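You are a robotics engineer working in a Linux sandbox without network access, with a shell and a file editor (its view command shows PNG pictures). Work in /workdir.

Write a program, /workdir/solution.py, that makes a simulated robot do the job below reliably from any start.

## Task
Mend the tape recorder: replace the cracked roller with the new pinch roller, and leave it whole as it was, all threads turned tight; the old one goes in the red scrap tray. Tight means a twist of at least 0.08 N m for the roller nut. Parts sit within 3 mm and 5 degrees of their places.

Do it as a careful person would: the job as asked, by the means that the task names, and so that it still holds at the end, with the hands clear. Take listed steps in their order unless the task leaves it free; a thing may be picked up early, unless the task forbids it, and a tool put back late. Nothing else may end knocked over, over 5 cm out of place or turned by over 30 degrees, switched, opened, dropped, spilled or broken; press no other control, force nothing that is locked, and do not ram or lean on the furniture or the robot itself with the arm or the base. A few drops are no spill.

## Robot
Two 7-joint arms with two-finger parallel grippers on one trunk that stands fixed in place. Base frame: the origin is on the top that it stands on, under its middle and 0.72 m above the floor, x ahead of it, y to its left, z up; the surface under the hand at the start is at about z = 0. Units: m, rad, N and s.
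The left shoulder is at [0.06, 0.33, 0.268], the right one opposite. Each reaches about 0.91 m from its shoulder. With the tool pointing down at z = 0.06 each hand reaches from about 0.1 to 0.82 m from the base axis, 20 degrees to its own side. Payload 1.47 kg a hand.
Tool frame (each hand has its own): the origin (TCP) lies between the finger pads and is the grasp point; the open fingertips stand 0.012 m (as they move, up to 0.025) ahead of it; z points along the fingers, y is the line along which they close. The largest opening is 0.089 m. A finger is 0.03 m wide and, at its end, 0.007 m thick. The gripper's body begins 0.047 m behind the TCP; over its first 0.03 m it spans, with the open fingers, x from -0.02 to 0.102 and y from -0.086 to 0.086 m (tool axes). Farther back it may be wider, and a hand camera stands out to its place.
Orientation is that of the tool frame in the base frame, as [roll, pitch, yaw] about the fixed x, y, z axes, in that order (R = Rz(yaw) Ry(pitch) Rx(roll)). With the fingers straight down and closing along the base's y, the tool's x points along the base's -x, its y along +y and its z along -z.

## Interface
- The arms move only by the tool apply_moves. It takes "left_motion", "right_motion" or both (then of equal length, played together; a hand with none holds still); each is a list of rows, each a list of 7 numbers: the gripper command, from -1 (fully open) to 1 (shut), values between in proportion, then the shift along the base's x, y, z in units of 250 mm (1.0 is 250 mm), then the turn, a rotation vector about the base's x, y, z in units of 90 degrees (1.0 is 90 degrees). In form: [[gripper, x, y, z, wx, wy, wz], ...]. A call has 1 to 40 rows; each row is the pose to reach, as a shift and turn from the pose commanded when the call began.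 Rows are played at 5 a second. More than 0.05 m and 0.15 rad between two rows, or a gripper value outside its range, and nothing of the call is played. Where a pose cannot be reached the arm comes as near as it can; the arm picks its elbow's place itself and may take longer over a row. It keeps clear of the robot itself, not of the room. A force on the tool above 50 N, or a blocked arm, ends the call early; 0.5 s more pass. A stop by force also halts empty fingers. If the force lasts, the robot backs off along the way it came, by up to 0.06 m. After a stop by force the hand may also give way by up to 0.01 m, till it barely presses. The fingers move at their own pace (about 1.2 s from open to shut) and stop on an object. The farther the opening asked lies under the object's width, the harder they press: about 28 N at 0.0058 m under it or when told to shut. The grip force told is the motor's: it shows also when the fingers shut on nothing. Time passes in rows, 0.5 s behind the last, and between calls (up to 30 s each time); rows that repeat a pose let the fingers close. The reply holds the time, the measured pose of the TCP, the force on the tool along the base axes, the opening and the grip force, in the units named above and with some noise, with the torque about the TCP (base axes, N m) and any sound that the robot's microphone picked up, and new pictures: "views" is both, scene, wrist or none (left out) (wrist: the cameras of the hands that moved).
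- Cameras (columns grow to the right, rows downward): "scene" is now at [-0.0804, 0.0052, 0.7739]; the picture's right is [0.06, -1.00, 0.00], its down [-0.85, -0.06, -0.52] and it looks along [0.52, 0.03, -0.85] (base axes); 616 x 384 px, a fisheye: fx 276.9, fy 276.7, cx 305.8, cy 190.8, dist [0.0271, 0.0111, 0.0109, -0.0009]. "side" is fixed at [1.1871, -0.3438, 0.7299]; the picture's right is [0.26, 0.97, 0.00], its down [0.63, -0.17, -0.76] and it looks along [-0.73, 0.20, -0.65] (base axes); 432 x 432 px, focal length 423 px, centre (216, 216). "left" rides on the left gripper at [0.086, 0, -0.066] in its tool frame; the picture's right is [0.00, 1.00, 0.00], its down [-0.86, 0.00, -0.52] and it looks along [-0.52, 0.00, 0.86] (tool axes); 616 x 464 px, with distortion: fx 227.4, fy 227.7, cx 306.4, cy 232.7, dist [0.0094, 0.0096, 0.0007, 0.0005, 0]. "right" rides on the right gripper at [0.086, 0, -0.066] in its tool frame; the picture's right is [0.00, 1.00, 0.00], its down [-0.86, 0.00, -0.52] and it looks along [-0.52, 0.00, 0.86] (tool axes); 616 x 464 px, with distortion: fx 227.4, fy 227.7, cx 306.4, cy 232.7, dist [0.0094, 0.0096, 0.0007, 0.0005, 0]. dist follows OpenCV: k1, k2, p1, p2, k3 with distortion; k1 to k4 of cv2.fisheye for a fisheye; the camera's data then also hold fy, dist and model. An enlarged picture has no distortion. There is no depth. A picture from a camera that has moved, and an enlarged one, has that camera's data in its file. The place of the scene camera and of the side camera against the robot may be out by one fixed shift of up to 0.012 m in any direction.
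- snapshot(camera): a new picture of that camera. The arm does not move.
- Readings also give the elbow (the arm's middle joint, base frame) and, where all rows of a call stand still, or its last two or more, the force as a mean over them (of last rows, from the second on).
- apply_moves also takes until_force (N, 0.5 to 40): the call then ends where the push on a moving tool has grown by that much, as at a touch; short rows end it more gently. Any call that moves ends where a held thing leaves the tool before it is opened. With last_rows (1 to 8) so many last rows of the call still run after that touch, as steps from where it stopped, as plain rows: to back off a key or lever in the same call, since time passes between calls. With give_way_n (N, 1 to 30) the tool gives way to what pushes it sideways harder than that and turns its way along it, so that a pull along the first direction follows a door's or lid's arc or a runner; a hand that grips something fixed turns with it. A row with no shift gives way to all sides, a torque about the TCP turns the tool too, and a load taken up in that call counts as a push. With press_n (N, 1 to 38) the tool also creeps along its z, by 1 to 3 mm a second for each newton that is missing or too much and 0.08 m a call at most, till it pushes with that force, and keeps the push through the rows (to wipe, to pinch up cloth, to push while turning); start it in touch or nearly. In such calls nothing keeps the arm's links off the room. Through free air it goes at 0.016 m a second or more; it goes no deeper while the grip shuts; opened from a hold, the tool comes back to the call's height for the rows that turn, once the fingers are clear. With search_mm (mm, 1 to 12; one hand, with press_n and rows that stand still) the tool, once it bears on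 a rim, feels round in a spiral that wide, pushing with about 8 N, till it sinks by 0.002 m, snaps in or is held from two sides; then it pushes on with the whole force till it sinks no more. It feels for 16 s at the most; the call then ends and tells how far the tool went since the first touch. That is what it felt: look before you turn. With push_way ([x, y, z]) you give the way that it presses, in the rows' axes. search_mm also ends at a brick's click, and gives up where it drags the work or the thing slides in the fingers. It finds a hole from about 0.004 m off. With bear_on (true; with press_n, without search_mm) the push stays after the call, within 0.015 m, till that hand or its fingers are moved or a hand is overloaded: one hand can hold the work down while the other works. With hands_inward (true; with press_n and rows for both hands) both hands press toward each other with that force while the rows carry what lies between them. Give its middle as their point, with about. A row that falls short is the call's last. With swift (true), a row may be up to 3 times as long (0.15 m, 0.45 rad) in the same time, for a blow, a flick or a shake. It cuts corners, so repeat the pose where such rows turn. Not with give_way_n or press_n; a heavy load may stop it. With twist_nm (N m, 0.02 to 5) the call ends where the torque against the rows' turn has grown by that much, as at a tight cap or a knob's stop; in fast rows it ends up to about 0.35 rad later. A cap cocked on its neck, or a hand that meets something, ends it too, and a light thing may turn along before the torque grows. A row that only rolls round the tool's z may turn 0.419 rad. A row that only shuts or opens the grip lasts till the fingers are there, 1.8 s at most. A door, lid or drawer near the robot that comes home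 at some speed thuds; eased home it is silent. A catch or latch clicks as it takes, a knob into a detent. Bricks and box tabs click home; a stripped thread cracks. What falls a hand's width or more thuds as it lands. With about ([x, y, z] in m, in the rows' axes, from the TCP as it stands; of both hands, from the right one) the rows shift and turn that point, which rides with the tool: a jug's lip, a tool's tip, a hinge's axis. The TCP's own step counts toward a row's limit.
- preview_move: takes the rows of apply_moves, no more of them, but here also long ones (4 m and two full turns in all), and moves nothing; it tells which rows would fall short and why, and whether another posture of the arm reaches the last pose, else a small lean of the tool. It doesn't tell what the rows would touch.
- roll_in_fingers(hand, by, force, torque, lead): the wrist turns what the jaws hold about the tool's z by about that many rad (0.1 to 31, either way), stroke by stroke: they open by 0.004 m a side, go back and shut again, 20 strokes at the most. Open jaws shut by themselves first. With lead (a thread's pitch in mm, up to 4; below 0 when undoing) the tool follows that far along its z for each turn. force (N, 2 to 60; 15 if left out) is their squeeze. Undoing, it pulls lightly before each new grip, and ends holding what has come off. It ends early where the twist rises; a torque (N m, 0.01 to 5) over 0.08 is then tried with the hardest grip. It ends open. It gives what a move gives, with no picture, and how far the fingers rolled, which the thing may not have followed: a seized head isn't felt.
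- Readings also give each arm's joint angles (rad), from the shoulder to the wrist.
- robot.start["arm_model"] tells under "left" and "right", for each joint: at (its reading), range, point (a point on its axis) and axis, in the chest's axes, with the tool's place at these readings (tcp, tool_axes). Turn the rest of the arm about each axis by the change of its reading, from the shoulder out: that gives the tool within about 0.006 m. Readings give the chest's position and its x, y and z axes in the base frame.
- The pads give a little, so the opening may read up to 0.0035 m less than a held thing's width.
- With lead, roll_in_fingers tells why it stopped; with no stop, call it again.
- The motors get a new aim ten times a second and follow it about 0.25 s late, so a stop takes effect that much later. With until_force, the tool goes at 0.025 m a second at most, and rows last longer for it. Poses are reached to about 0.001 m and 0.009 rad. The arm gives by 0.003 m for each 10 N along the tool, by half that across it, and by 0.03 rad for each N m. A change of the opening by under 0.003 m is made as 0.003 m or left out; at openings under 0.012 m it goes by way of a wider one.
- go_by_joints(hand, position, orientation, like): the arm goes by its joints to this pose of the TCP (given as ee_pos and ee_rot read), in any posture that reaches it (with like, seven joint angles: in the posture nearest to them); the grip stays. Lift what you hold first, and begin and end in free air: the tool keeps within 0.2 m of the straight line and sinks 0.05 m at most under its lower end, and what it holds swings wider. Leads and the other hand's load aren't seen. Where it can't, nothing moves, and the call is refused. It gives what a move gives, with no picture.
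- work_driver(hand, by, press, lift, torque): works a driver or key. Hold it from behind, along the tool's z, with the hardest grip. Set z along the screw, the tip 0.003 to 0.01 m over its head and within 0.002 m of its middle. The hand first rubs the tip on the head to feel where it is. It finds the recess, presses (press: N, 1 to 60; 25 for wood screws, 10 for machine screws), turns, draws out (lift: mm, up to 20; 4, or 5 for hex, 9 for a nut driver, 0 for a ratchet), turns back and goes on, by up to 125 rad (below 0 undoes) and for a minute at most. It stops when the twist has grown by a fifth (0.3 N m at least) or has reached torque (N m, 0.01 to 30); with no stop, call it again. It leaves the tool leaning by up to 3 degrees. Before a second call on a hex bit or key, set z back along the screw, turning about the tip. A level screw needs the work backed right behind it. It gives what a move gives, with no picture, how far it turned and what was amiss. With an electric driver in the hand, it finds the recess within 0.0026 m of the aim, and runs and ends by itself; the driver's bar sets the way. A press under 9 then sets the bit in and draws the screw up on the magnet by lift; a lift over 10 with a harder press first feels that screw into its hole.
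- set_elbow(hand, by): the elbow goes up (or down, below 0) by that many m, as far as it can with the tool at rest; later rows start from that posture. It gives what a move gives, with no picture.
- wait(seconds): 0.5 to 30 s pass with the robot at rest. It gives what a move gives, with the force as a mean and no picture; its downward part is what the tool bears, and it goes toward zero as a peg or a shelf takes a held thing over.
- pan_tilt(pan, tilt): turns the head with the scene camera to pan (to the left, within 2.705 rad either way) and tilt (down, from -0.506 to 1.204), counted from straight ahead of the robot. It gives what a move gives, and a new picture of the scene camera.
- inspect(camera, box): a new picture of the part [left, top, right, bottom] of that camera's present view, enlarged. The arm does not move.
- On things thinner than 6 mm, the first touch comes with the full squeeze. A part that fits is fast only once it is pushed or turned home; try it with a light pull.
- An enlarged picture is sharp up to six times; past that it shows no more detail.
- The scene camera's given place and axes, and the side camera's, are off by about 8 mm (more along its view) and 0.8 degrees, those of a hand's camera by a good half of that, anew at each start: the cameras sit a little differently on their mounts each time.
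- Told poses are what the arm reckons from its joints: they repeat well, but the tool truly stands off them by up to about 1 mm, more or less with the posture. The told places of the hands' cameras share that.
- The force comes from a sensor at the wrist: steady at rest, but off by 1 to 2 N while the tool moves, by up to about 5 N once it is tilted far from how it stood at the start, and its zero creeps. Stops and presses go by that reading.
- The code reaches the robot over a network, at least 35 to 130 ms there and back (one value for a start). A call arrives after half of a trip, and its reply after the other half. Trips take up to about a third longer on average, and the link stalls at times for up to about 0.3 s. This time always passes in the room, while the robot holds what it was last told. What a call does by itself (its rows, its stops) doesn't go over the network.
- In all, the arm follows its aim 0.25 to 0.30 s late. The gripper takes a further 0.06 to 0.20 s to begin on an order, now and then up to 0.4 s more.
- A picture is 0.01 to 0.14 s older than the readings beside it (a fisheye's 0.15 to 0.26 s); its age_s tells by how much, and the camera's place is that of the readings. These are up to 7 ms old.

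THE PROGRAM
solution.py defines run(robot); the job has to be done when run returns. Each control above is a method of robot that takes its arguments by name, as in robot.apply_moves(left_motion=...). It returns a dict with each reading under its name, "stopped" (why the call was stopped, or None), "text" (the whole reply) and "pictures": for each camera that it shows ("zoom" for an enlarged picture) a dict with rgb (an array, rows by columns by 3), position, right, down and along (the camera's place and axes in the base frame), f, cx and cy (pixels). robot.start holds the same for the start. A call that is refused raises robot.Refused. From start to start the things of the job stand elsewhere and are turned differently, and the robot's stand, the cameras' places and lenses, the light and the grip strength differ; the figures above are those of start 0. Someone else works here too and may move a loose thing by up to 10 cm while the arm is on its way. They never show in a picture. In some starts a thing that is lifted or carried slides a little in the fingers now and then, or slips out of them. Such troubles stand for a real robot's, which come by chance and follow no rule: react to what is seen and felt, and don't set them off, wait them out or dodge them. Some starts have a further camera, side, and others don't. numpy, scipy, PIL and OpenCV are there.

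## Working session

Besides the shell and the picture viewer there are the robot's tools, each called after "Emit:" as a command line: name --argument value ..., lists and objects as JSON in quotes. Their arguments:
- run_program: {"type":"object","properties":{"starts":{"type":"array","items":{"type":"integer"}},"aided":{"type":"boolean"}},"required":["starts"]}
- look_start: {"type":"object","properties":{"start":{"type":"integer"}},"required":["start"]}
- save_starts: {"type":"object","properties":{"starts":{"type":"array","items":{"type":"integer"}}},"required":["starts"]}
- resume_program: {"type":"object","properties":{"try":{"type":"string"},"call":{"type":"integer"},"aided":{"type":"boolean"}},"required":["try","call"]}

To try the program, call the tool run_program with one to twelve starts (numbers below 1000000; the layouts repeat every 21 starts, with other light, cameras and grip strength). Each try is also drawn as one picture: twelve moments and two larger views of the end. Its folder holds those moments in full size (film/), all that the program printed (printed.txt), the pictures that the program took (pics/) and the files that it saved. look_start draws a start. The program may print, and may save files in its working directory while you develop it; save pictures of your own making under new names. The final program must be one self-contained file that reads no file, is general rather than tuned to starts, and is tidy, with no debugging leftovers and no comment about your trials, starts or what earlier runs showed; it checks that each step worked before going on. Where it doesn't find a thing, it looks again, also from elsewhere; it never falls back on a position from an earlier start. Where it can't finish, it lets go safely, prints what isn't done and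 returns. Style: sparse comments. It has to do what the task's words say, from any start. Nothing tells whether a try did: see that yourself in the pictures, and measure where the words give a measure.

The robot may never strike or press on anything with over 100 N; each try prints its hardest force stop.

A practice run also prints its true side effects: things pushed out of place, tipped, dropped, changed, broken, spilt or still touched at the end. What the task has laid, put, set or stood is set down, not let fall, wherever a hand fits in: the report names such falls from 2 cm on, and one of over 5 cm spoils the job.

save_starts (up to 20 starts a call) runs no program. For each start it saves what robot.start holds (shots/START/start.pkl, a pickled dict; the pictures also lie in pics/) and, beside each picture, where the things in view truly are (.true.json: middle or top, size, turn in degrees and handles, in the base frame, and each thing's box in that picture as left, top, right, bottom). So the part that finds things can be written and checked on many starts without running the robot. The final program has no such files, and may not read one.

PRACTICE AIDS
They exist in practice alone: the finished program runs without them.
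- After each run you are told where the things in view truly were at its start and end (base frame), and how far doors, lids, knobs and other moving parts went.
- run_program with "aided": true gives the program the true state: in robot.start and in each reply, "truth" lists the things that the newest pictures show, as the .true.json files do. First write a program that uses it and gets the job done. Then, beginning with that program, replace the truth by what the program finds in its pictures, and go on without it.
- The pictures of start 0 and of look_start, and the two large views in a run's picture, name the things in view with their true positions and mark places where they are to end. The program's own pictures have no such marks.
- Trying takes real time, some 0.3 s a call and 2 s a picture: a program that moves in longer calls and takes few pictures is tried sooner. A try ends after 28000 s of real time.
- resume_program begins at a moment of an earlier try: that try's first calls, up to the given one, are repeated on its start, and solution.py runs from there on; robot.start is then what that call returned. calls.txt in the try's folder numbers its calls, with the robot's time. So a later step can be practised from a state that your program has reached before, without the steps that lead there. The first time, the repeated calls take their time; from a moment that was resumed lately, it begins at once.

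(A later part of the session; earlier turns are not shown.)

Emit:
run_program --starts '[400,401,402,403,404,405,406,407,408,409,410,411]'

```text
start 400: the program ran to its end; ended at 576 s after 168 calls; force stops 0; side effects: none; picture: runs/034_start400/film.png
truly, at the start (base frame, m): tape recorder middle [0.466, 0.133, 0.061], turned 174.0 degrees; pinch roller middle [0.686, 0.172, 0.014], turned 174.0 degrees; head cover middle [0.472, 0.191, 0.101], turned 174.0 degrees; red scrap tray inside top [0.226, 0.197, 0.012], turned 174.0 degrees; repair board middle [0.466, 0.133, 0.004], turned 174.0 degrees; recorder leaflet middle [0.579, -0.248, 0.107], turned 163.0 degrees; red scrap tray middle [0.226, 0.197, 0.019], turned 174.0 degrees
truly, at the end (base frame, m): tape recorder middle [0.466, 0.133, 0.061], turned 174.0 degrees; pinch roller middle [0.437, 0.198, 0.095], turned 109.0 degrees; roller nut middle [0.437, 0.198, 0.108], turned -4.0 degrees; head cover middle [0.472, 0.191, 0.101], turned 175.0 degrees; cracked roller middle [0.229, 0.197, 0.018], turned 154.0 degrees; red scrap tray inside top [0.226, 0.197, 0.012], turned 174.0 degrees; recorder leaflet middle [0.579, -0.248, 0.107], turned 163.0 degrees; red scrap tray middle [0.226, 0.197, 0.019], turned 174.0 degrees
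done: find the tape recorder
done: take the head cover off
done: take the roller nut off
done: put the cracked roller in the scrap tray
done: fit the new roller
the nut stands a twist of 0.25 N m
done: screw the roller nut tight
done: press the head cover on

start 401: the program ran to its end; ended at 594 s after 171 calls; force stops 0; side effects: none; picture: runs/034_start401/film.png
truly, at the start (base frame, m): tape recorder middle [0.514, 0.065, 0.061], turned -176.0 degrees; pinch roller middle [0.725, 0.14, 0.014], turned -176.0 degrees; head cover middle [0.511, 0.123, 0.101], turned -176.0 degrees; red scrap tray inside top [0.267, 0.088, 0.012], turned -176.0 degrees; red scrap tray middle [0.267, 0.088, 0.019], turned -176.0 degrees; repair board middle [0.514, 0.065, 0.004], turned -176.0 degrees; recorder leaflet middle [0.658, -0.232, 0.107], turned 180.0 degrees
truly, at the end (base frame, m): tape recorder middle [0.515, 0.065, 0.061], turned -176.0 degrees; pinch roller middle [0.475, 0.124, 0.095], turned 121.0 degrees; roller nut middle [0.474, 0.124, 0.108], turned 65.0 degrees; head cover middle [0.511, 0.123, 0.101], turned -176.0 degrees; cracked roller middle [0.27, 0.089, 0.018], turned 169.0 degrees; red scrap tray inside top [0.267, 0.088, 0.012], turned -176.0 degrees
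truly, parts that move: white carton back bottom flap turns from 90 (shut) to 0 (open) degrees: 0 at the start, 0 to 0 on the way, 0 at the end; white carton front bottom flap turns from 90 (shut) to 0 (open) degrees: 0 at the start, 0 to 0 on the way, 0 at the end; white carton left bottom flap turns from 90 (shut) to 0 (open) degrees: 0 at the start, 0 to 0 on the way, 0 at the end
done: find the tape recorder
done: take the head cover off
done: take the roller nut off
done: put the cracked roller in the scrap tray
done: fit the new roller
the nut stands a twist of 0.24 N m
done: screw the roller nut tight
done: press the head cover on

start 402: the program ran to its end; ended at 634 s after 198 calls; force stops 0; side effects: none; picture: runs/034_start402/film.png
truly, at the start (base frame, m): tape recorder middle [0.476, 0.01, 0.061], turned 168.0 degrees; pinch roller middle [0.699, 0.024, 0.014], turned 168.0 degrees; head cover middle [0.488, 0.067, 0.101], turned 168.0 degrees; red scrap tray inside top [0.245, 0.1, 0.012], turned 168.0 degrees; repair board middle [0.476, 0.01, 0.004], turned 168.0 degrees; red scrap tray middle [0.245, 0.1, 0.019], turned 168.0 degrees
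truly, at the end (base frame, m): tape recorder middle [0.476, 0.01, 0.061], turned 168.0 degrees; pinch roller middle [0.454, 0.078, 0.095], turned 108.0 degrees; roller nut middle [0.454, 0.078, 0.108], turned -7.0 degrees; head cover middle [0.488, 0.067, 0.101], turned 168.0 degrees; cracked roller middle [0.248, 0.1, 0.018], turned 157.0 degrees; red scrap tray inside top [0.245, 0.1, 0.012], turned 168.0 degrees
done: find the tape recorder
done: take the head cover off
done: take the roller nut off
done: put the cracked roller in the scrap tray
setback: the new roller slipped out of the fingers
setback: the new roller slipped out of the fingers
done: fit the new roller
the nut stands a twist of 0.21 N m
done: screw the roller nut tight
done: press the head cover on

start 403: the program ran to its end; ended at 589 s after 172 calls; force stops 0; side effects: none; picture: runs/034_start403/film.png
truly, at the start (base frame, m): tape recorder middle [0.517, 0.001, 0.061], turned -174.0 degrees; pinch roller middle [0.725, 0.082, 0.014], turned -174.0 degrees; head cover middle [0.511, 0.059, 0.101], turned -174.0 degrees; red scrap tray inside top [0.269, 0.017, 0.012], turned -174.0 degrees; red scrap tray middle [0.269, 0.017, 0.019], turned -174.0 degrees; repair board middle [0.517, 0.001, 0.004], turned -174.0 degrees
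truly, at the end (base frame, m): tape recorder middle [0.517, 0.001, 0.061], turned -174.0 degrees; pinch roller middle [0.475, 0.059, 0.095], turned 116.0 degrees; roller nut middle [0.475, 0.059, 0.108], turned 58.0 degrees; head cover middle [0.511, 0.059, 0.101], turned -174.0 degrees; cracked roller middle [0.271, 0.018, 0.018], turned 177.0 degrees; red scrap tray inside top [0.269, 0.017, 0.012], turned -174.0 degrees
done: find the tape recorder
done: take the head cover off
done: take the roller nut off
done: put the cracked roller in the scrap tray
done: fit the new roller
the nut stands a twist of 0.22 N m
done: screw the roller nut tight
done: press the head cover on

start 404: the program ran to its end; ended at 624 s after 195 calls; force stops 0; side effects: none; picture: runs/034_start404/film.png
truly, at the start (base frame, m): tape recorder middle [0.432, -0.169, 0.061], turned 151.0 degrees; pinch roller middle [0.649, -0.223, 0.014], turned 151.0 degrees; head cover middle [0.46, -0.119, 0.101], turned 151.0 degrees; red scrap tray inside top [0.238, -0.014, 0.012], turned 151.0 degrees; red scrap tray middle [0.238, -0.014, 0.019], turned 151.0 degrees; repair board middle [0.432, -0.169, 0.004], turned 151.0 degrees; recorder leaflet middle [0.27, -0.559, 0.107], turned 142.0 degrees
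truly, at the end (base frame, m): tape recorder middle [0.432, -0.169, 0.061], turned 150.0 degrees; pinch roller middle [0.431, -0.098, 0.095], turned -156.0 degrees; roller nut middle [0.432, -0.097, 0.108], turned 134.0 degrees; head cover middle [0.461, -0.118, 0.101], turned 151.0 degrees; cracked roller middle [0.242, -0.012, 0.018], turned 166.0 degrees; red scrap tray inside top [0.239, -0.014, 0.012], turned 150.0 degrees; recorder leaflet middle [0.27, -0.559, 0.107], turned 142.0 degrees
truly, parts that move: white carton left bottom flap turns from 90 (shut) to 0 (open) degrees: 0 at the start, 0 to 0 on the way, 0 at the end; white carton front bottom flap turns from 90 (shut) to 0 (open) degrees: 0 at the start, 0 to 0 on the way, 0 at the end; white carton back bottom flap turns from 90 (shut) to 0 (open) degrees: 0 at the start, 0 to 0 on the way, 0 at the end
done: find the tape recorder
done: take the head cover off
done: take the roller nut off
done: put the cracked roller in the scrap tray
done: fit the new roller
the nut stands a twist of 0.26 N m
done: screw the roller nut tight
done: press the head cover on

start 405: the program ran to its end; ended at 604 s after 170 calls; force stops 0; side effects: none; picture: runs/034_start405/film.png
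truly, at the start (base frame, m): tape recorder middle [0.451, 0.066, 0.061], turned 169.0 degrees; pinch roller middle [0.674, 0.084, 0.014], turned 169.0 degrees; head cover middle [0.463, 0.123, 0.101], turned 169.0 degrees; red scrap tray inside top [0.219, 0.153, 0.012], turned 169.0 degrees; repair board middle [0.451, 0.066, 0.004], turned 169.0 degrees; red scrap tray middle [0.219, 0.153, 0.019], turned 169.0 degrees; recorder leaflet middle [0.668, -0.236, 0.107], turned -175.0 degrees
truly, at the end (base frame, m): tape recorder middle [0.452, 0.066, 0.061], turned 169.0 degrees; pinch roller middle [0.428, 0.134, 0.095], turned 97.0 degrees; roller nut middle [0.428, 0.134, 0.108], turned -9.0 degrees; head cover middle [0.463, 0.123, 0.101], turned 169.0 degrees; cracked roller middle [0.222, 0.152, 0.018], turned 158.0 degrees; red scrap tray inside top [0.219, 0.153, 0.012], turned 169.0 degrees
done: find the tape recorder
done: take the head cover off
done: take the roller nut off
done: put the cracked roller in the scrap tray
done: fit the new roller
the nut stands a twist of 0.24 N m
done: screw the roller nut tight
done: press the head cover on

start 406: the program ran to its end; ended at 602 s after 184 calls; force stops 0; side effects: none; picture: runs/034_start406/film.png
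truly, at the start (base frame, m): tape recorder middle [0.412, -0.008, 0.061], turned 168.0 degrees; pinch roller middle [0.635, 0.006, 0.014], turned 168.0 degrees; head cover middle [0.424, 0.048, 0.101], turned 168.0 degrees; red scrap tray inside top [0.181, 0.081, 0.012], turned 168.0 degrees; repair board middle [0.412, -0.008, 0.004], turned 168.0 degrees; red scrap tray middle [0.181, 0.081, 0.019], turned 168.0 degrees
truly, at the end (base frame, m): tape recorder middle [0.412, -0.008, 0.061], turned 168.0 degrees; pinch roller middle [0.39, 0.059, 0.095], turned 26.0 degrees; roller nut middle [0.39, 0.06, 0.108], turned -13.0 degrees; head cover middle [0.424, 0.048, 0.101], turned 168.0 degrees; cracked roller middle [0.183, 0.077, 0.018], turned 160.0 degrees; red scrap tray inside top [0.181, 0.081, 0.012], turned 168.0 degrees
done: find the tape recorder
done: take the head cover off
done: take the roller nut off
done: put the cracked roller in the scrap tray
setback: the new roller slipped out of the fingers
done: fit the new roller
the nut stands a twist of 0.23 N m
done: screw the roller nut tight
done: press the head cover on

start 407: the program ran to its end; ended at 632 s after 191 calls; force stops 0; side effects: none; picture: runs/034_start407/film.png
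truly, at the start (base frame, m): tape recorder middle [0.413, -0.157, 0.061], turned 141.0 degrees; pinch roller middle [0.618, -0.245, 0.014], turned 141.0 degrees; head cover middle [0.449, -0.112, 0.101], turned 141.0 degrees; red scrap tray inside top [0.247, 0.028, 0.012], turned 141.0 degrees; recorder leaflet middle [0.304, -0.49, 0.107], turned 118.0 degrees; repair board middle [0.413, -0.157, 0.004], turned 141.0 degrees; red scrap tray middle [0.247, 0.028, 0.019], turned 141.0 degrees
truly, at the end (base frame, m): tape recorder middle [0.413, -0.157, 0.061], turned 141.0 degrees; pinch roller middle [0.424, -0.086, 0.095], turned -168.0 degrees; roller nut middle [0.424, -0.086, 0.108], turned 160.0 degrees; head cover middle [0.449, -0.112, 0.101], turned 141.0 degrees; cracked roller middle [0.247, 0.031, 0.018], turned 162.0 degrees; red scrap tray inside top [0.247, 0.028, 0.012], turned 141.0 degrees; recorder leaflet middle [0.304, -0.49, 0.107], turned 118.0 degrees
done: find the tape recorder
done: take the head cover off
done: take the roller nut off
done: put the cracked roller in the scrap tray
done: fit the new roller
the nut stands a twist of 0.22 N m
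done: screw the roller nut tight
done: press the head cover on

start 408: the program ran to its end; ended at 603 s after 170 calls; force stops 0; side effects: none; picture: runs/034_start408/film.png
truly, at the start (base frame, m): tape recorder middle [0.506, 0.083, 0.061], turned 156.0 degrees; pinch roller middle [0.728, 0.052, 0.014], turned 156.0 degrees; head cover middle [0.53, 0.136, 0.101], turned 156.0 degrees; red scrap tray inside top [0.298, 0.218, 0.012], turned 156.0 degrees; red scrap tray middle [0.298, 0.218, 0.019], turned 156.0 degrees; repair board middle [0.506, 0.083, 0.004], turned 156.0 degrees
truly, at the end (base frame, m): tape recorder middle [0.507, 0.083, 0.061], turned 156.0 degrees; pinch roller middle [0.499, 0.155, 0.095], turned -122.0 degrees; roller nut middle [0.499, 0.155, 0.108], turned 163.0 degrees; head cover middle [0.53, 0.137, 0.101], turned 156.0 degrees; cracked roller middle [0.301, 0.218, 0.018], turned -2.0 degrees; red scrap tray inside top [0.298, 0.218, 0.012], turned 156.0 degrees; red scrap tray middle [0.298, 0.218, 0.019], turned 156.0 degrees
truly, parts that move: white carton left bottom flap turns from 90 (shut) to 0 (open) degrees: 0 at the start, 0 to 0 on the way, 0 at the end; white carton back bottom flap turns from 90 (shut) to 0 (open) degrees: 0 at the start, 0 to 0 on the way, 0 at the end; white carton front bottom flap turns from 90 (shut) to 0 (open) degrees: 0 at the start, 0 to 0 on the way, 0 at the end
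done: find the tape recorder
done: take the head cover off
done: take the roller nut off
done: put the cracked roller in the scrap tray
done: fit the new roller
the nut stands a twist of 0.23 N m
done: screw the roller nut tight
done: press the head cover on

start 409: the program ran to its end; ended at 596 s after 176 calls; force stops 0; side effects: none; picture: runs/034_start409/film.png
truly, at the start (base frame, m): tape recorder middle [0.465, 0.051, 0.061], turned -178.0 degrees; pinch roller middle [0.679, 0.117, 0.014], turned -178.0 degrees; head cover middle [0.464, 0.109, 0.101], turned -178.0 degrees; red scrap tray inside top [0.219, 0.084, 0.012], turned -178.0 degrees; red scrap tray middle [0.219, 0.084, 0.019], turned -178.0 degrees; repair board middle [0.465, 0.051, 0.004], turned -178.0 degrees
truly, at the end (base frame, m): tape recorder middle [0.466, 0.051, 0.061], turned -178.0 degrees; pinch roller middle [0.428, 0.112, 0.095], turned 123.0 degrees; roller nut middle [0.428, 0.112, 0.108], turned 11.0 degrees; head cover middle [0.464, 0.109, 0.101], turned -179.0 degrees; cracked roller middle [0.223, 0.082, 0.018], turned 167.0 degrees; red scrap tray inside top [0.22, 0.084, 0.012], turned -178.0 degrees
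done: find the tape recorder
done: take the head cover off
done: take the roller nut off
done: put the cracked roller in the scrap tray
done: fit the new roller
the nut stands a twist of 0.21 N m
done: screw the roller nut tight
done: press the head cover on

start 410: the program ran to its end; ended at 630 s after 186 calls; force stops 0; side effects: none; picture: runs/034_start410/film.png
truly, at the start (base frame, m): tape recorder middle [0.379, 0.05, 0.061], turned 47.0 degrees; pinch roller middle [0.277, -0.149, 0.014], turned 47.0 degrees; head cover middle [0.422, 0.011, 0.101], turned 47.0 degrees; red scrap tray inside top [0.574, 0.203, 0.012], turned 47.0 degrees; red scrap tray middle [0.574, 0.203, 0.019], turned 47.0 degrees; repair board middle [0.379, 0.05, 0.004], turned 47.0 degrees
truly, at the end (base frame, m): tape recorder middle [0.379, 0.05, 0.061], turned 47.0 degrees; pinch roller middle [0.449, 0.034, 0.095], turned 102.0 degrees; roller nut middle [0.449, 0.034, 0.108], turned 38.0 degrees; head cover middle [0.421, 0.011, 0.101], turned 47.0 degrees; cracked roller middle [0.575, 0.201, 0.018], turned 50.0 degrees; red scrap tray inside top [0.574, 0.203, 0.012], turned 47.0 degrees
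truly, parts that move: white carton left bottom flap turns from 90 (shut) to 0 (open) degrees: 0 at the start, 0 to 0 on the way, 0 at the end; white carton front bottom flap turns from 90 (shut) to 0 (open) degrees: 0 at the start, 0 to 0 on the way, 0 at the end; white carton back bottom flap turns from 90 (shut) to 0 (open) degrees: 0 at the start, 0 to 0 on the way, 0 at the end
done: find the tape recorder
done: take the head cover off
done: take the roller nut off
done: put the cracked roller in the scrap tray
done: fit the new roller
the nut stands a twist of 0.24 N m
done: screw the roller nut tight
done: press the head cover on

start 411: the program ran to its end; ended at 598 s after 187 calls; force stops 0; side effects: none; picture: runs/034_start411/film.png
truly, at the start (base frame, m): tape recorder middle [0.553, -0.116, 0.061], turned 130.0 degrees; pinch roller middle [0.738, -0.241, 0.014], turned 130.0 degrees; head cover middle [0.597, -0.078, 0.101], turned 130.0 degrees; red scrap tray inside top [0.424, 0.097, 0.012], turned 130.0 degrees; red scrap tray middle [0.424, 0.097, 0.019], turned 130.0 degrees; repair board middle [0.553, -0.116, 0.004], turned 130.0 degrees; recorder leaflet middle [0.355, -0.505, 0.107], turned 120.0 degrees
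truly, at the end (base frame, m): tape recorder middle [0.553, -0.116, 0.061], turned 130.0 degrees; pinch roller middle [0.576, -0.048, 0.095], turned -174.0 degrees; roller nut middle [0.577, -0.048, 0.108], turned 14.0 degrees; head cover middle [0.597, -0.078, 0.101], turned 130.0 degrees; cracked roller middle [0.427, 0.098, 0.018], turned 141.0 degrees; red scrap tray inside top [0.424, 0.097, 0.012], turned 130.0 degrees; recorder leaflet middle [0.355, -0.505, 0.107], turned 120.0 degrees
done: find the tape recorder
done: take the head cover off
done: take the roller nut off
done: put the cracked roller in the scrap tray
done: fit the new roller
the nut stands a twist of 0.23 N m
done: screw the roller nut tight
done: press the head cover on
```

```bash
cd /workdir; cmp solution.py runs/034_start400/solution.py && echo "solution.py is the file that was tried"; cp solution.py dev/final_034.py; ls runs/034_start402 runs/034_start402/film; cat runs/034_start402/printed.txt; tail -5 runs/034_start402/calls.txt | cut -c1-200
```

```text
solution.py is the file that was tried
runs/034_start402:
calls.txt
film
film.png
pics
printed.txt
solution.py

runs/034_start402/film:
00_0s.png
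01_14s.png
02_27s.png
03_45s.png
04_63s.png
05_76s.png
06_257s.png
07_290s.png
08_342s.png
09_418s.png
10_543s.png
11_634s.png
done: find the tape recorder
done: take the head cover off
done: take the roller nut off
done: put the cracked roller in the scrap tray
setback: the new roller slipped out of the fingers
setback: the new roller slipped out of the fingers
done: fit the new roller
the nut stands a twist of 0.21 N m
done: screw the roller nut tight
done: press the head cover on
194 627.8 s snapshot
195 627.9 s snapshot
196 629.6 s apply_moves
197 630.6 s apply_moves
198 634.0 s apply_moves
```

View /workdir/runs/034_start402/film.png

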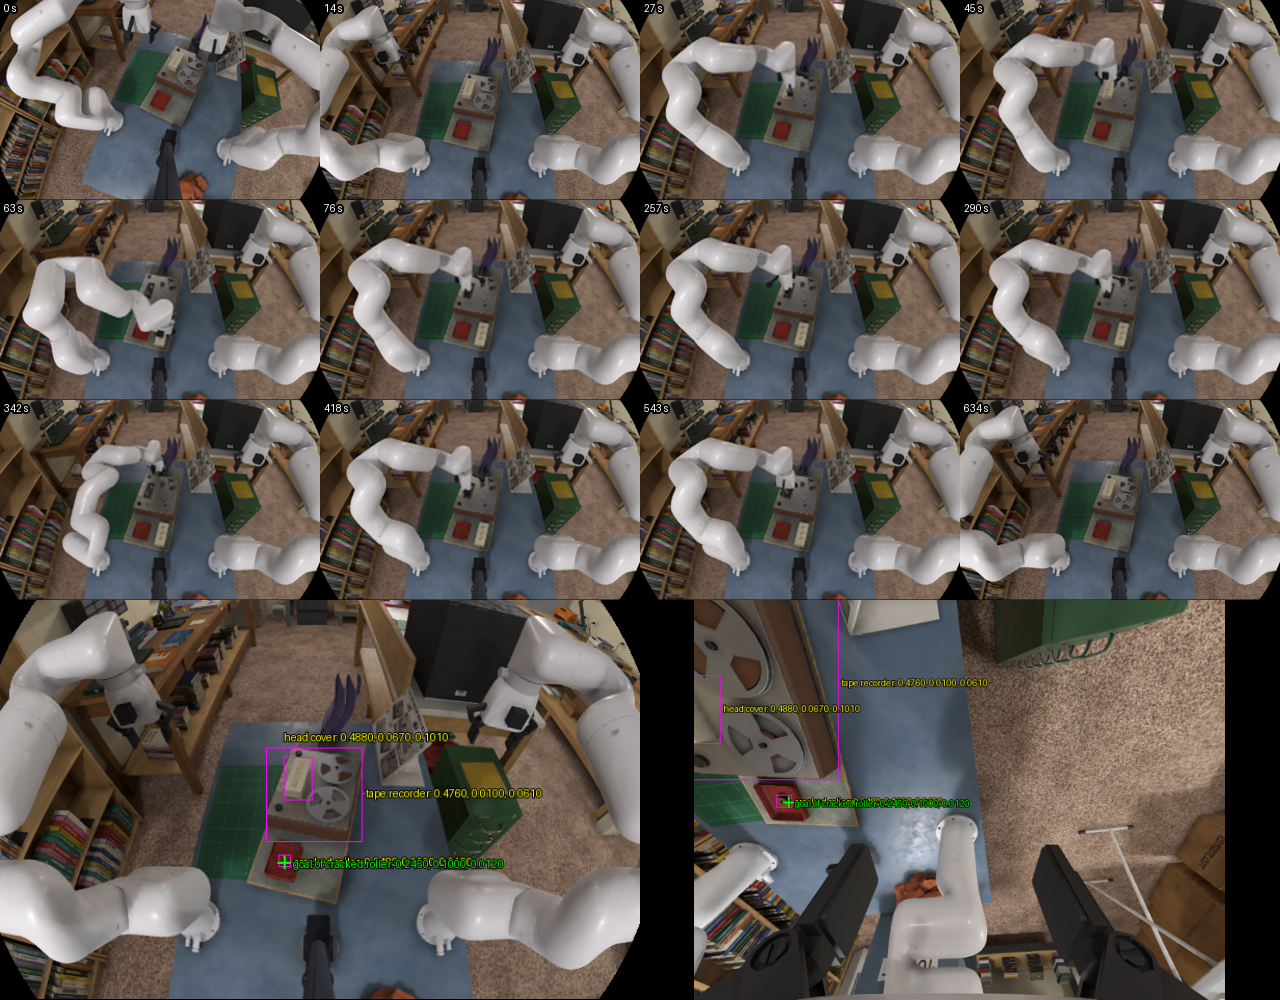

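```bash
cd /workdir; for s in 402 406; do echo == $s; awk '$2>325 && $2<400 {printf "%s:%s:%s ", $1,$2,substr($4,1,4)}' runs/034_start$s/calls.txt; echo; ls runs/034_start$s/pics | grep png | tr '\n' ' '; echo; done; sed -n 1,30p dev/m.py
```

```text
== 402
92:326.3:appl 93:327.5:appl 94:329.3:appl 95:330.7:appl 96:332.1:appl 97:332.2:insp 98:333.7:appl 99:333.8:snap 100:334.5:insp 101:336.5:appl 102:337.9:appl 103:338.0:insp 104:339.1:appl 105:341.5:appl 106:343.1:appl 107:345.0:appl 108:346.2:appl 109:348.0:appl 110:349.4:appl 111:350.8:appl 112:350.9:insp 113:352.6:appl 114:352.7:snap 115:353.4:insp 116:355.3:appl 117:356.7:appl 118:356.8:insp 119:357.9:appl 120:360.3:appl 121:362.1:appl 122:364.8:appl 123:368.1:appl 124:369.1:appl 125:369.2:insp 126:369.7:snap 127:369.8:insp 128:371.2:appl 129:375.6:appl 130:375.7:insp 131:394.9:appl 132:396.9:appl 133:398.5:appl 134:398.6:insp 135:398.7:insp 
000_left.png 000_right.png 000_scene.png 000_side.png 007_scene.png 010_left.png 012_left.png 015_left.png 017_left.png 020_left.png 022_left.png 023_left.png 026_left.png 030_left.png 039_left.png 045_left.png 048_left.png 049_zoom.png 051_zoom.png 057_zoom.png 061_zoom.png 065_zoom.png 070_zoom.png 076_zoom.png 078_left.png 080_zoom.png 083_zoom.png 090_left.png 093_zoom.png 099_zoom.png 100_left.png 102_left.png 103_zoom.png 106_zoom.png 116_zoom.png 118_left.png 119_zoom.png 122_zoom.png 132_zoom.png 134_left.png 135_zoom.png 138_zoom.png 146_zoom.png 147_left.png 148_zoom.png 151_zoom.png 156_zoom.png 157_zoom.png 160_zoom.png 167_zoom.png 168_left.png 169_zoom.png 174_zoom.png 178_zoom.png 182_zoom.png 186_zoom.png 195_left.png 198_left.png 205_left.png 206_left.png 221_left.png 222_left.png 
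== 406
93:326.2:appl 94:329.1:appl 95:330.3:appl 96:332.1:appl 97:333.5:appl 98:334.5:appl 99:334.5:insp 100:336.6:appl 101:336.6:snap 102:337.3:insp 103:340.8:appl 104:341.8:appl 105:341.9:insp 106:342.9:appl 107:345.5:appl 108:347.3:appl 109:349.9:appl 110:354.0:appl 111:355.0:appl 112:355.1:insp 113:355.6:snap 114:355.7:insp 115:357.1:appl 116:361.6:appl 117:361.6:insp 118:365.8:appl 119:367.4:appl 120:368.9:appl 121:369.0:insp 122:369.1:insp 123:371.7:appl 124:372.7:appl 125:372.7:insp 126:373.8:appl 127:376.2:appl 128:378.0:appl 129:380.7:appl 130:382.2:appl 131:383.2:appl 132:383.2:insp 133:383.6:snap 134:383.7:insp 135:385.0:appl 136:388.6:appl 137:390.6:appl 138:390.6:insp 139:391.7:appl 
000_left.png 000_right.png 000_scene.png 000_side.png 007_scene.png 010_left.png 013_left.png 015_left.png 018_left.png 020_left.png 024_left.png 025_left.png 027_left.png 031_left.png 040_left.png 046_left.png 049_left.png 050_zoom.png 052_zoom.png 058_zoom.png 062_zoom.png 066_zoom.png 071_zoom.png 077_zoom.png 079_left.png 081_zoom.png 084_zoom.png 091_left.png 094_zoom.png 100_zoom.png 101_left.png 103_left.png 104_zoom.png 107_zoom.png 118_zoom.png 120_left.png 121_zoom.png 125_zoom.png 132_zoom.png 133_left.png 134_zoom.png 138_zoom.png 142_zoom.png 143_zoom.png 146_zoom.png 154_zoom.png 155_left.png 156_zoom.png 160_zoom.png 164_zoom.png 168_zoom.png 172_zoom.png 181_left.png 184_left.png 191_left.png 192_left.png 206_left.png 207_left.png 
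import sys,cv2,numpy as np
# montage: m.py out cols width files...
out,cols,w=sys.argv[1],int(sys.argv[2]),int(sys.argv[3])
ims=[]
for f in sys.argv[4:]:
    i=cv2.imread(f if f.endswith('.png') else f+'.png'); i=cv2.resize(i,(w,w*464//616),interpolation=cv2.INTER_AREA)
    cv2.putText(i,f[-28:],(4,14),0,0.45,(0,255,255),1); ims.append(i)
while len(ims)%cols: ims.append(ims[0]*0)
cv2.imwrite(f'/tmp/v/{out}.png',np.vstack([np.hstack(ims[i:i+cols]) for i in range(0,len(ims),cols)]))
```

Emit:
run_program --starts '[412,413,414,415,416,417,418,419,420,431,432,433]'

```text
start 412: the program ran to its end; ended at 610 s after 181 calls; force stops 0; side effects: none; picture: runs/035_start412/film.png
truly, at the start (base frame, m): tape recorder middle [0.507, 0.002, 0.061], turned 170.0 degrees; pinch roller middle [0.729, 0.025, 0.014], turned 170.0 degrees; head cover middle [0.517, 0.059, 0.101], turned 170.0 degrees; red scrap tray inside top [0.272, 0.083, 0.012], turned 170.0 degrees; red scrap tray middle [0.272, 0.083, 0.019], turned 170.0 degrees; repair board middle [0.507, 0.002, 0.004], turned 170.0 degrees
truly, at the end (base frame, m): tape recorder middle [0.507, 0.002, 0.061], turned 170.0 degrees; pinch roller middle [0.482, 0.069, 0.095], turned 100.0 degrees; roller nut middle [0.482, 0.07, 0.108], turned -143.0 degrees; head cover middle [0.517, 0.06, 0.101], turned 170.0 degrees; cracked roller middle [0.274, 0.083, 0.018], turned 161.0 degrees; red scrap tray inside top [0.272, 0.083, 0.012], turned 170.0 degrees
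done: find the tape recorder
done: take the head cover off
done: take the roller nut off
done: put the cracked roller in the scrap tray
done: fit the new roller
the nut stands a twist of 0.23 N m
done: screw the roller nut tight
done: press the head cover on

start 413: the program ran to its end; ended at 594 s after 172 calls; force stops 0; side effects: none; picture: runs/035_start413/film.png
truly, at the start (base frame, m): tape recorder middle [0.513, -0.018, 0.061], turned -172.0 degrees; pinch roller middle [0.717, 0.072, 0.014], turned -172.0 degrees; head cover middle [0.504, 0.04, 0.101], turned -172.0 degrees; red scrap tray inside top [0.264, -0.013, 0.012], turned -172.0 degrees; red scrap tray middle [0.264, -0.013, 0.019], turned -172.0 degrees; repair board middle [0.513, -0.018, 0.004], turned -172.0 degrees
truly, at the end (base frame, m): tape recorder middle [0.513, -0.018, 0.061], turned -172.0 degrees; pinch roller middle [0.468, 0.038, 0.095], turned 121.0 degrees; roller nut middle [0.468, 0.039, 0.108], turned 17.0 degrees; head cover middle [0.505, 0.04, 0.101], turned -172.0 degrees; cracked roller middle [0.267, -0.015, 0.018], turned -179.0 degrees; red scrap tray inside top [0.265, -0.013, 0.012], turned -172.0 degrees
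done: find the tape recorder
done: take the head cover off
done: take the roller nut off
done: put the cracked roller in the scrap tray
done: fit the new roller
the nut stands a twist of 0.23 N m
done: screw the roller nut tight
done: press the head cover on

start 414: the program ran to its end; ended at 589 s after 170 calls; force stops 0; side effects: none; picture: runs/035_start414/film.png
truly, at the start (base frame, m): tape recorder middle [0.444, 0.104, 0.061], turned -174.0 degrees; pinch roller middle [0.652, 0.185, 0.014], turned -174.0 degrees; head cover middle [0.438, 0.162, 0.101], turned -174.0 degrees; red scrap tray inside top [0.196, 0.119, 0.012], turned -174.0 degrees; repair board middle [0.444, 0.104, 0.004], turned -174.0 degrees; recorder leaflet middle [0.653, -0.265, 0.107], turned -173.0 degrees; red scrap tray middle [0.196, 0.119, 0.019], turned -174.0 degrees
truly, at the end (base frame, m): tape recorder middle [0.444, 0.104, 0.061], turned -174.0 degrees; pinch roller middle [0.402, 0.162, 0.095], turned 125.0 degrees; roller nut middle [0.402, 0.162, 0.108], turned 12.0 degrees; head cover middle [0.438, 0.162, 0.101], turned -174.0 degrees; cracked roller middle [0.198, 0.117, 0.018], turned 177.0 degrees; red scrap tray inside top [0.196, 0.119, 0.012], turned -174.0 degrees
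done: find the tape recorder
done: take the head cover off
done: take the roller nut off
done: put the cracked roller in the scrap tray
done: fit the new roller
the nut stands a twist of 0.21 N m
done: screw the roller nut tight
done: press the head cover on

start 415: the program ran to its end; ended at 613 s after 176 calls; force stops 0; side effects: none; picture: runs/035_start415/film.png
truly, at the start (base frame, m): tape recorder middle [0.442, 0.135, 0.061], turned -178.0 degrees; pinch roller middle [0.654, 0.204, 0.014], turned -178.0 degrees; head cover middle [0.44, 0.193, 0.101], turned -178.0 degrees; red scrap tray inside top [0.196, 0.165, 0.012], turned -178.0 degrees; repair board middle [0.442, 0.135, 0.004], turned -178.0 degrees; recorder leaflet middle [0.699, -0.23, 0.107], turned -155.0 degrees
truly, at the end (base frame, m): tape recorder middle [0.442, 0.135, 0.061], turned -178.0 degrees; pinch roller middle [0.404, 0.195, 0.095], turned 117.0 degrees; roller nut middle [0.404, 0.195, 0.108], turned -137.0 degrees; head cover middle [0.44, 0.193, 0.101], turned -177.0 degrees; cracked roller middle [0.198, 0.162, 0.018], turned 169.0 degrees; red scrap tray inside top [0.196, 0.165, 0.012], turned -178.0 degrees
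done: find the tape recorder
done: take the head cover off
done: take the roller nut off
done: put the cracked roller in the scrap tray
done: fit the new roller
the nut stands a twist of 0.22 N m
done: screw the roller nut tight
done: press the head cover on

start 416: the program ran to its end; ended at 628 s after 193 calls; force stops 0; side effects: none; picture: runs/035_start416/film.png
truly, at the start (base frame, m): tape recorder middle [0.492, 0.084, 0.061], turned 165.0 degrees; pinch roller middle [0.715, 0.085, 0.014], turned 165.0 degrees; head cover middle [0.507, 0.14, 0.101], turned 165.0 degrees; red scrap tray inside top [0.266, 0.187, 0.012], turned 165.0 degrees; red scrap tray middle [0.266, 0.187, 0.019], turned 165.0 degrees; repair board middle [0.492, 0.084, 0.004], turned 165.0 degrees
truly, at the end (base frame, m): tape recorder middle [0.492, 0.084, 0.061], turned 165.0 degrees; pinch roller middle [0.474, 0.153, 0.095], turned -113.0 degrees; roller nut middle [0.473, 0.153, 0.108], turned -174.0 degrees; head cover middle [0.507, 0.14, 0.101], turned 165.0 degrees; cracked roller middle [0.268, 0.187, 0.018], turned 150.0 degrees; red scrap tray inside top [0.266, 0.187, 0.012], turned 165.0 degrees; red scrap tray middle [0.266, 0.187, 0.019], turned 165.0 degrees
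done: find the tape recorder
done: take the head cover off
done: take the roller nut off
done: put the cracked roller in the scrap tray
done: fit the new roller
the nut stands a twist of 0.23 N m
done: screw the roller nut tight
done: press the head cover on

start 417: the program ran to its end; ended at 598 s after 171 calls; force stops 0; side effects: none; picture: runs/035_start417/film.png
truly, at the start (base frame, m): tape recorder middle [0.408, -0.149, 0.061], turned 140.0 degrees; pinch roller middle [0.611, -0.242, 0.014], turned 140.0 degrees; head cover middle [0.446, -0.104, 0.101], turned 140.0 degrees; red scrap tray inside top [0.248, 0.041, 0.012], turned 140.0 degrees; recorder leaflet middle [0.295, -0.461, 0.107], turned 119.0 degrees; repair board middle [0.408, -0.149, 0.004], turned 140.0 degrees; red scrap tray middle [0.248, 0.041, 0.019], turned 140.0 degrees
truly, at the end (base frame, m): tape recorder middle [0.409, -0.148, 0.061], turned 140.0 degrees; pinch roller middle [0.421, -0.078, 0.095], turned -171.0 degrees; roller nut middle [0.421, -0.078, 0.108], turned 170.0 degrees; head cover middle [0.446, -0.104, 0.101], turned 140.0 degrees; cracked roller middle [0.251, 0.045, 0.018], turned 161.0 degrees; red scrap tray inside top [0.248, 0.041, 0.012], turned 140.0 degrees; recorder leaflet middle [0.295, -0.461, 0.107], turned 119.0 degrees
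done: find the tape recorder
done: take the head cover off
done: take the roller nut off
done: put the cracked roller in the scrap tray
done: fit the new roller
the nut stands a twist of 0.28 N m
done: screw the roller nut tight
done: press the head cover on

start 418: the program ran to its end; ended at 608 s after 185 calls; force stops 0; side effects: none; picture: runs/035_start418/film.png
truly, at the start (base frame, m): tape recorder middle [0.485, 0.128, 0.061], turned 176.0 degrees; pinch roller middle [0.704, 0.171, 0.014], turned 176.0 degrees; head cover middle [0.489, 0.186, 0.101], turned 176.0 degrees; red scrap tray inside top [0.244, 0.188, 0.012], turned 176.0 degrees; red scrap tray middle [0.244, 0.188, 0.019], turned 176.0 degrees; repair board middle [0.485, 0.129, 0.004], turned 176.0 degrees
truly, at the end (base frame, m): tape recorder middle [0.485, 0.128, 0.061], turned 175.0 degrees; pinch roller middle [0.454, 0.193, 0.095], turned 35.0 degrees; roller nut middle [0.454, 0.193, 0.108], turned -32.0 degrees; head cover middle [0.489, 0.186, 0.101], turned 176.0 degrees; cracked roller middle [0.245, 0.188, 0.018], turned 160.0 degrees; red scrap tray inside top [0.244, 0.187, 0.012], turned 175.0 degrees; red scrap tray middle [0.244, 0.187, 0.019], turned 175.0 degrees
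done: find the tape recorder
done: take the head cover off
done: take the roller nut off
done: put the cracked roller in the scrap tray
setback: the new roller slipped out of the fingers
done: fit the new roller
the nut stands a twist of 0.26 N m
done: screw the roller nut tight
done: press the head cover on

start 419: the program ran to its end; ended at 605 s after 177 calls; force stops 0; side effects: none; picture: runs/035_start419/film.png
truly, at the start (base frame, m): tape recorder middle [0.471, 0.081, 0.061], turned 171.0 degrees; pinch roller middle [0.693, 0.107, 0.014], turned 171.0 degrees; head cover middle [0.48, 0.138, 0.101], turned 171.0 degrees; red scrap tray inside top [0.235, 0.157, 0.012], turned 171.0 degrees; repair board middle [0.471, 0.081, 0.004], turned 171.0 degrees; red scrap tray middle [0.235, 0.157, 0.019], turned 171.0 degrees
truly, at the end (base frame, m): tape recorder middle [0.471, 0.08, 0.061], turned 171.0 degrees; pinch roller middle [0.445, 0.147, 0.095], turned 100.0 degrees; roller nut middle [0.445, 0.147, 0.108], turned -18.0 degrees; head cover middle [0.48, 0.138, 0.101], turned 171.0 degrees; cracked roller middle [0.238, 0.156, 0.018], turned 164.0 degrees; red scrap tray inside top [0.235, 0.157, 0.012], turned 171.0 degrees
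done: find the tape recorder
done: take the head cover off
done: take the roller nut off
done: put the cracked roller in the scrap tray
done: fit the new roller
the nut stands a twist of 0.27 N m
done: screw the roller nut tight
done: press the head cover on

start 420: the program ran to its end; ended at 576 s after 171 calls; force stops 0; side effects: none; picture: runs/035_start420/film.png
truly, at the start (base frame, m): tape recorder middle [0.513, -0.146, 0.061], turned 140.0 degrees; pinch roller middle [0.716, -0.238, 0.014], turned 140.0 degrees; head cover middle [0.55, -0.102, 0.101], turned 140.0 degrees; red scrap tray inside top [0.35, 0.042, 0.012], turned 140.0 degrees; red scrap tray middle [0.35, 0.042, 0.019], turned 140.0 degrees; recorder leaflet middle [0.391, -0.496, 0.107], turned 134.0 degrees; repair board middle [0.513, -0.146, 0.004], turned 140.0 degrees
truly, at the end (base frame, m): tape recorder middle [0.513, -0.146, 0.061], turned 140.0 degrees; pinch roller middle [0.525, -0.076, 0.095], turned -170.0 degrees; roller nut middle [0.525, -0.076, 0.108], turned 3.0 degrees; head cover middle [0.55, -0.102, 0.101], turned 140.0 degrees; cracked roller middle [0.353, 0.043, 0.018], turned 160.0 degrees; red scrap tray inside top [0.35, 0.042, 0.012], turned 140.0 degrees; recorder leaflet middle [0.391, -0.496, 0.107], turned 134.0 degrees
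truly, parts that move: white carton left bottom flap turns from 90 (shut) to 0 (open) degrees: 0 at the start, 0 to 0 on the way, 0 at the end; white carton front bottom flap turns from 90 (shut) to 0 (open) degrees: 0 at the start, 0 to 0 on the way, 0 at the end; white carton back bottom flap turns from 90 (shut) to 0 (open) degrees: 0 at the start, 0 to 0 on the way, 0 at the end
done: find the tape recorder
done: take the head cover off
done: take the roller nut off
done: put the cracked roller in the scrap tray
done: fit the new roller
the nut stands a twist of 0.22 N m
done: screw the roller nut tight
done: press the head cover on

start 431: the program ran to its end; ended at 630 s after 190 calls; force stops 0; side effects: none; picture: runs/035_start431/film.png
truly, at the start (base frame, m): tape recorder middle [0.379, 0.05, 0.061], turned 47.0 degrees; pinch roller middle [0.277, -0.149, 0.014], turned 47.0 degrees; head cover middle [0.422, 0.011, 0.101], turned 47.0 degrees; red scrap tray inside top [0.574, 0.203, 0.012], turned 47.0 degrees; red scrap tray middle [0.574, 0.203, 0.019], turned 47.0 degrees; repair board middle [0.379, 0.05, 0.004], turned 47.0 degrees
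truly, at the end (base frame, m): tape recorder middle [0.379, 0.05, 0.061], turned 47.0 degrees; pinch roller middle [0.449, 0.034, 0.095], turned 95.0 degrees; roller nut middle [0.449, 0.034, 0.108], turned 39.0 degrees; head cover middle [0.422, 0.011, 0.101], turned 47.0 degrees; cracked roller middle [0.573, 0.203, 0.018], turned 42.0 degrees; red scrap tray inside top [0.574, 0.203, 0.012], turned 47.0 degrees
done: find the tape recorder
done: take the head cover off
done: take the roller nut off
done: put the cracked roller in the scrap tray
done: fit the new roller
the nut stands a twist of 0.22 N m
done: screw the roller nut tight
done: press the head cover on

start 432: the program ran to its end; ended at 625 s after 218 calls; force stops 0; side effects: none; picture: runs/035_start432/film.png
truly, at the start (base frame, m): tape recorder middle [0.553, -0.116, 0.061], turned 130.0 degrees; pinch roller middle [0.738, -0.241, 0.014], turned 130.0 degrees; head cover middle [0.597, -0.078, 0.101], turned 130.0 degrees; red scrap tray inside top [0.424, 0.097, 0.012], turned 130.0 degrees; red scrap tray middle [0.424, 0.097, 0.019], turned 130.0 degrees; repair board middle [0.553, -0.116, 0.004], turned 130.0 degrees
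truly, at the end (base frame, m): tape recorder middle [0.552, -0.116, 0.061], turned 130.0 degrees; pinch roller middle [0.576, -0.049, 0.095], turned 179.0 degrees; roller nut middle [0.576, -0.048, 0.108], turned 147.0 degrees; head cover middle [0.597, -0.079, 0.101], turned 130.0 degrees; cracked roller middle [0.426, 0.097, 0.018], turned 141.0 degrees; red scrap tray inside top [0.424, 0.097, 0.012], turned 130.0 degrees; recorder leaflet middle [0.355, -0.505, 0.107], turned 120.0 degrees
truly, parts that move: white carton left bottom flap turns from 90 (shut) to 0 (open) degrees: 0 at the start, 0 to 0 on the way, 0 at the end; white carton back bottom flap turns from 90 (shut) to 0 (open) degrees: 0 at the start, 0 to 0 on the way, 0 at the end; white carton front bottom flap turns from 90 (shut) to 0 (open) degrees: 0 at the start, 0 to 0 on the way, 0 at the end
done: find the tape recorder
done: take the head cover off
done: take the roller nut off
done: put the cracked roller in the scrap tray
done: fit the new roller
setback: the roller nut slipped out of the fingers
the nut stands a twist of 0.21 N m
done: screw the roller nut tight
done: press the head cover on

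start 433: the program ran to its end; ended at 595 s after 177 calls; force stops 0; side effects: none; picture: runs/035_start433/film.png
truly, at the start (base frame, m): tape recorder middle [0.507, 0.002, 0.061], turned 170.0 degrees; pinch roller middle [0.729, 0.024, 0.014], turned 170.0 degrees; head cover middle [0.517, 0.059, 0.101], turned 170.0 degrees; red scrap tray inside top [0.272, 0.083, 0.012], turned 170.0 degrees; red scrap tray middle [0.272, 0.083, 0.019], turned 170.0 degrees; repair board middle [0.507, 0.002, 0.004], turned 170.0 degrees
truly, at the end (base frame, m): tape recorder middle [0.507, 0.002, 0.061], turned 170.0 degrees; pinch roller middle [0.482, 0.069, 0.095], turned 93.0 degrees; roller nut middle [0.482, 0.069, 0.108], turned 13.0 degrees; head cover middle [0.517, 0.059, 0.101], turned 170.0 degrees; cracked roller middle [0.275, 0.08, 0.018], turned 161.0 degrees; red scrap tray inside top [0.272, 0.083, 0.012], turned 170.0 degrees
done: find the tape recorder
done: take the head cover off
done: take the roller nut off
done: put the cracked roller in the scrap tray
done: fit the new roller
the nut stands a twist of 0.21 N m
done: screw the roller nut tight
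done: press the head cover on
```

```bash
cd /workdir; mkdir -p /tmp/v; python3 dev/m.py a 4 400 $(for d in runs/035_*; do ls $d/pics/*.png | tail -1; done); python3 dev/m.py b 3 500 runs/034_start402/pics/102_left.png runs/034_start402/pics/118_left.png runs/034_start402/pics/157_zoom.png runs/034_start406/pics/103_left.png runs/034_start406/pics/104_zoom.png runs/034_start406/pics/143_zoom.png; grep -c "slipped" runs/03[45]_*/printed.txt | grep -v ":0"; grep -h twist runs/03[45]_*/printed.txt | sort | sed -n '1p;$p'; grep -h -v -E "^done|twist|slipped" runs/03[45]_*/printed.txt | sort | uniq -c; cmp solution.py runs/035_start433/solution.py && echo same; grep -n -E "#|open\(|truth|import " solution.py
```

```text
runs/034_start402/printed.txt:2
runs/034_start406/printed.txt:1
runs/035_start418/printed.txt:1
runs/035_start432/printed.txt:1
the nut stands a twist of 0.21 N m
the nut stands a twist of 0.28 N m
same
7:from functools import cached_property
8:from itertools import product
10:import cv2
11:import numpy as np
12:from scipy.spatial.transform import Rotation
22:# ---------------------------------------------------------------- geometry
118:# ---------------------------------------------------------------- the things
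184:            box(0, -0.106, 0.051, 0.009, 0.08, 0.088),        # keys
185:            box(-0.038, -0.05, 0.018, 0.008, 0.08, 0.098),    # heads
186:            box(0.036, -0.043, 0.003, 0.003, 0.08, 0.1025)]   # capstan
194:# ---------------------------------------------------------------- the hand's shape
233:# ---------------------------------------------------------------- seeing
462:# ---------------------------------------------------------------- the arm
549:        # Rows count from the commanded pose, which is only known through the readings.
583:# ---------------------------------------------------------------- the bench
604:    # -- seeing
799:    # -- planning
851:    # -- moving
998:# ---------------------------------------------------------------- the job
```

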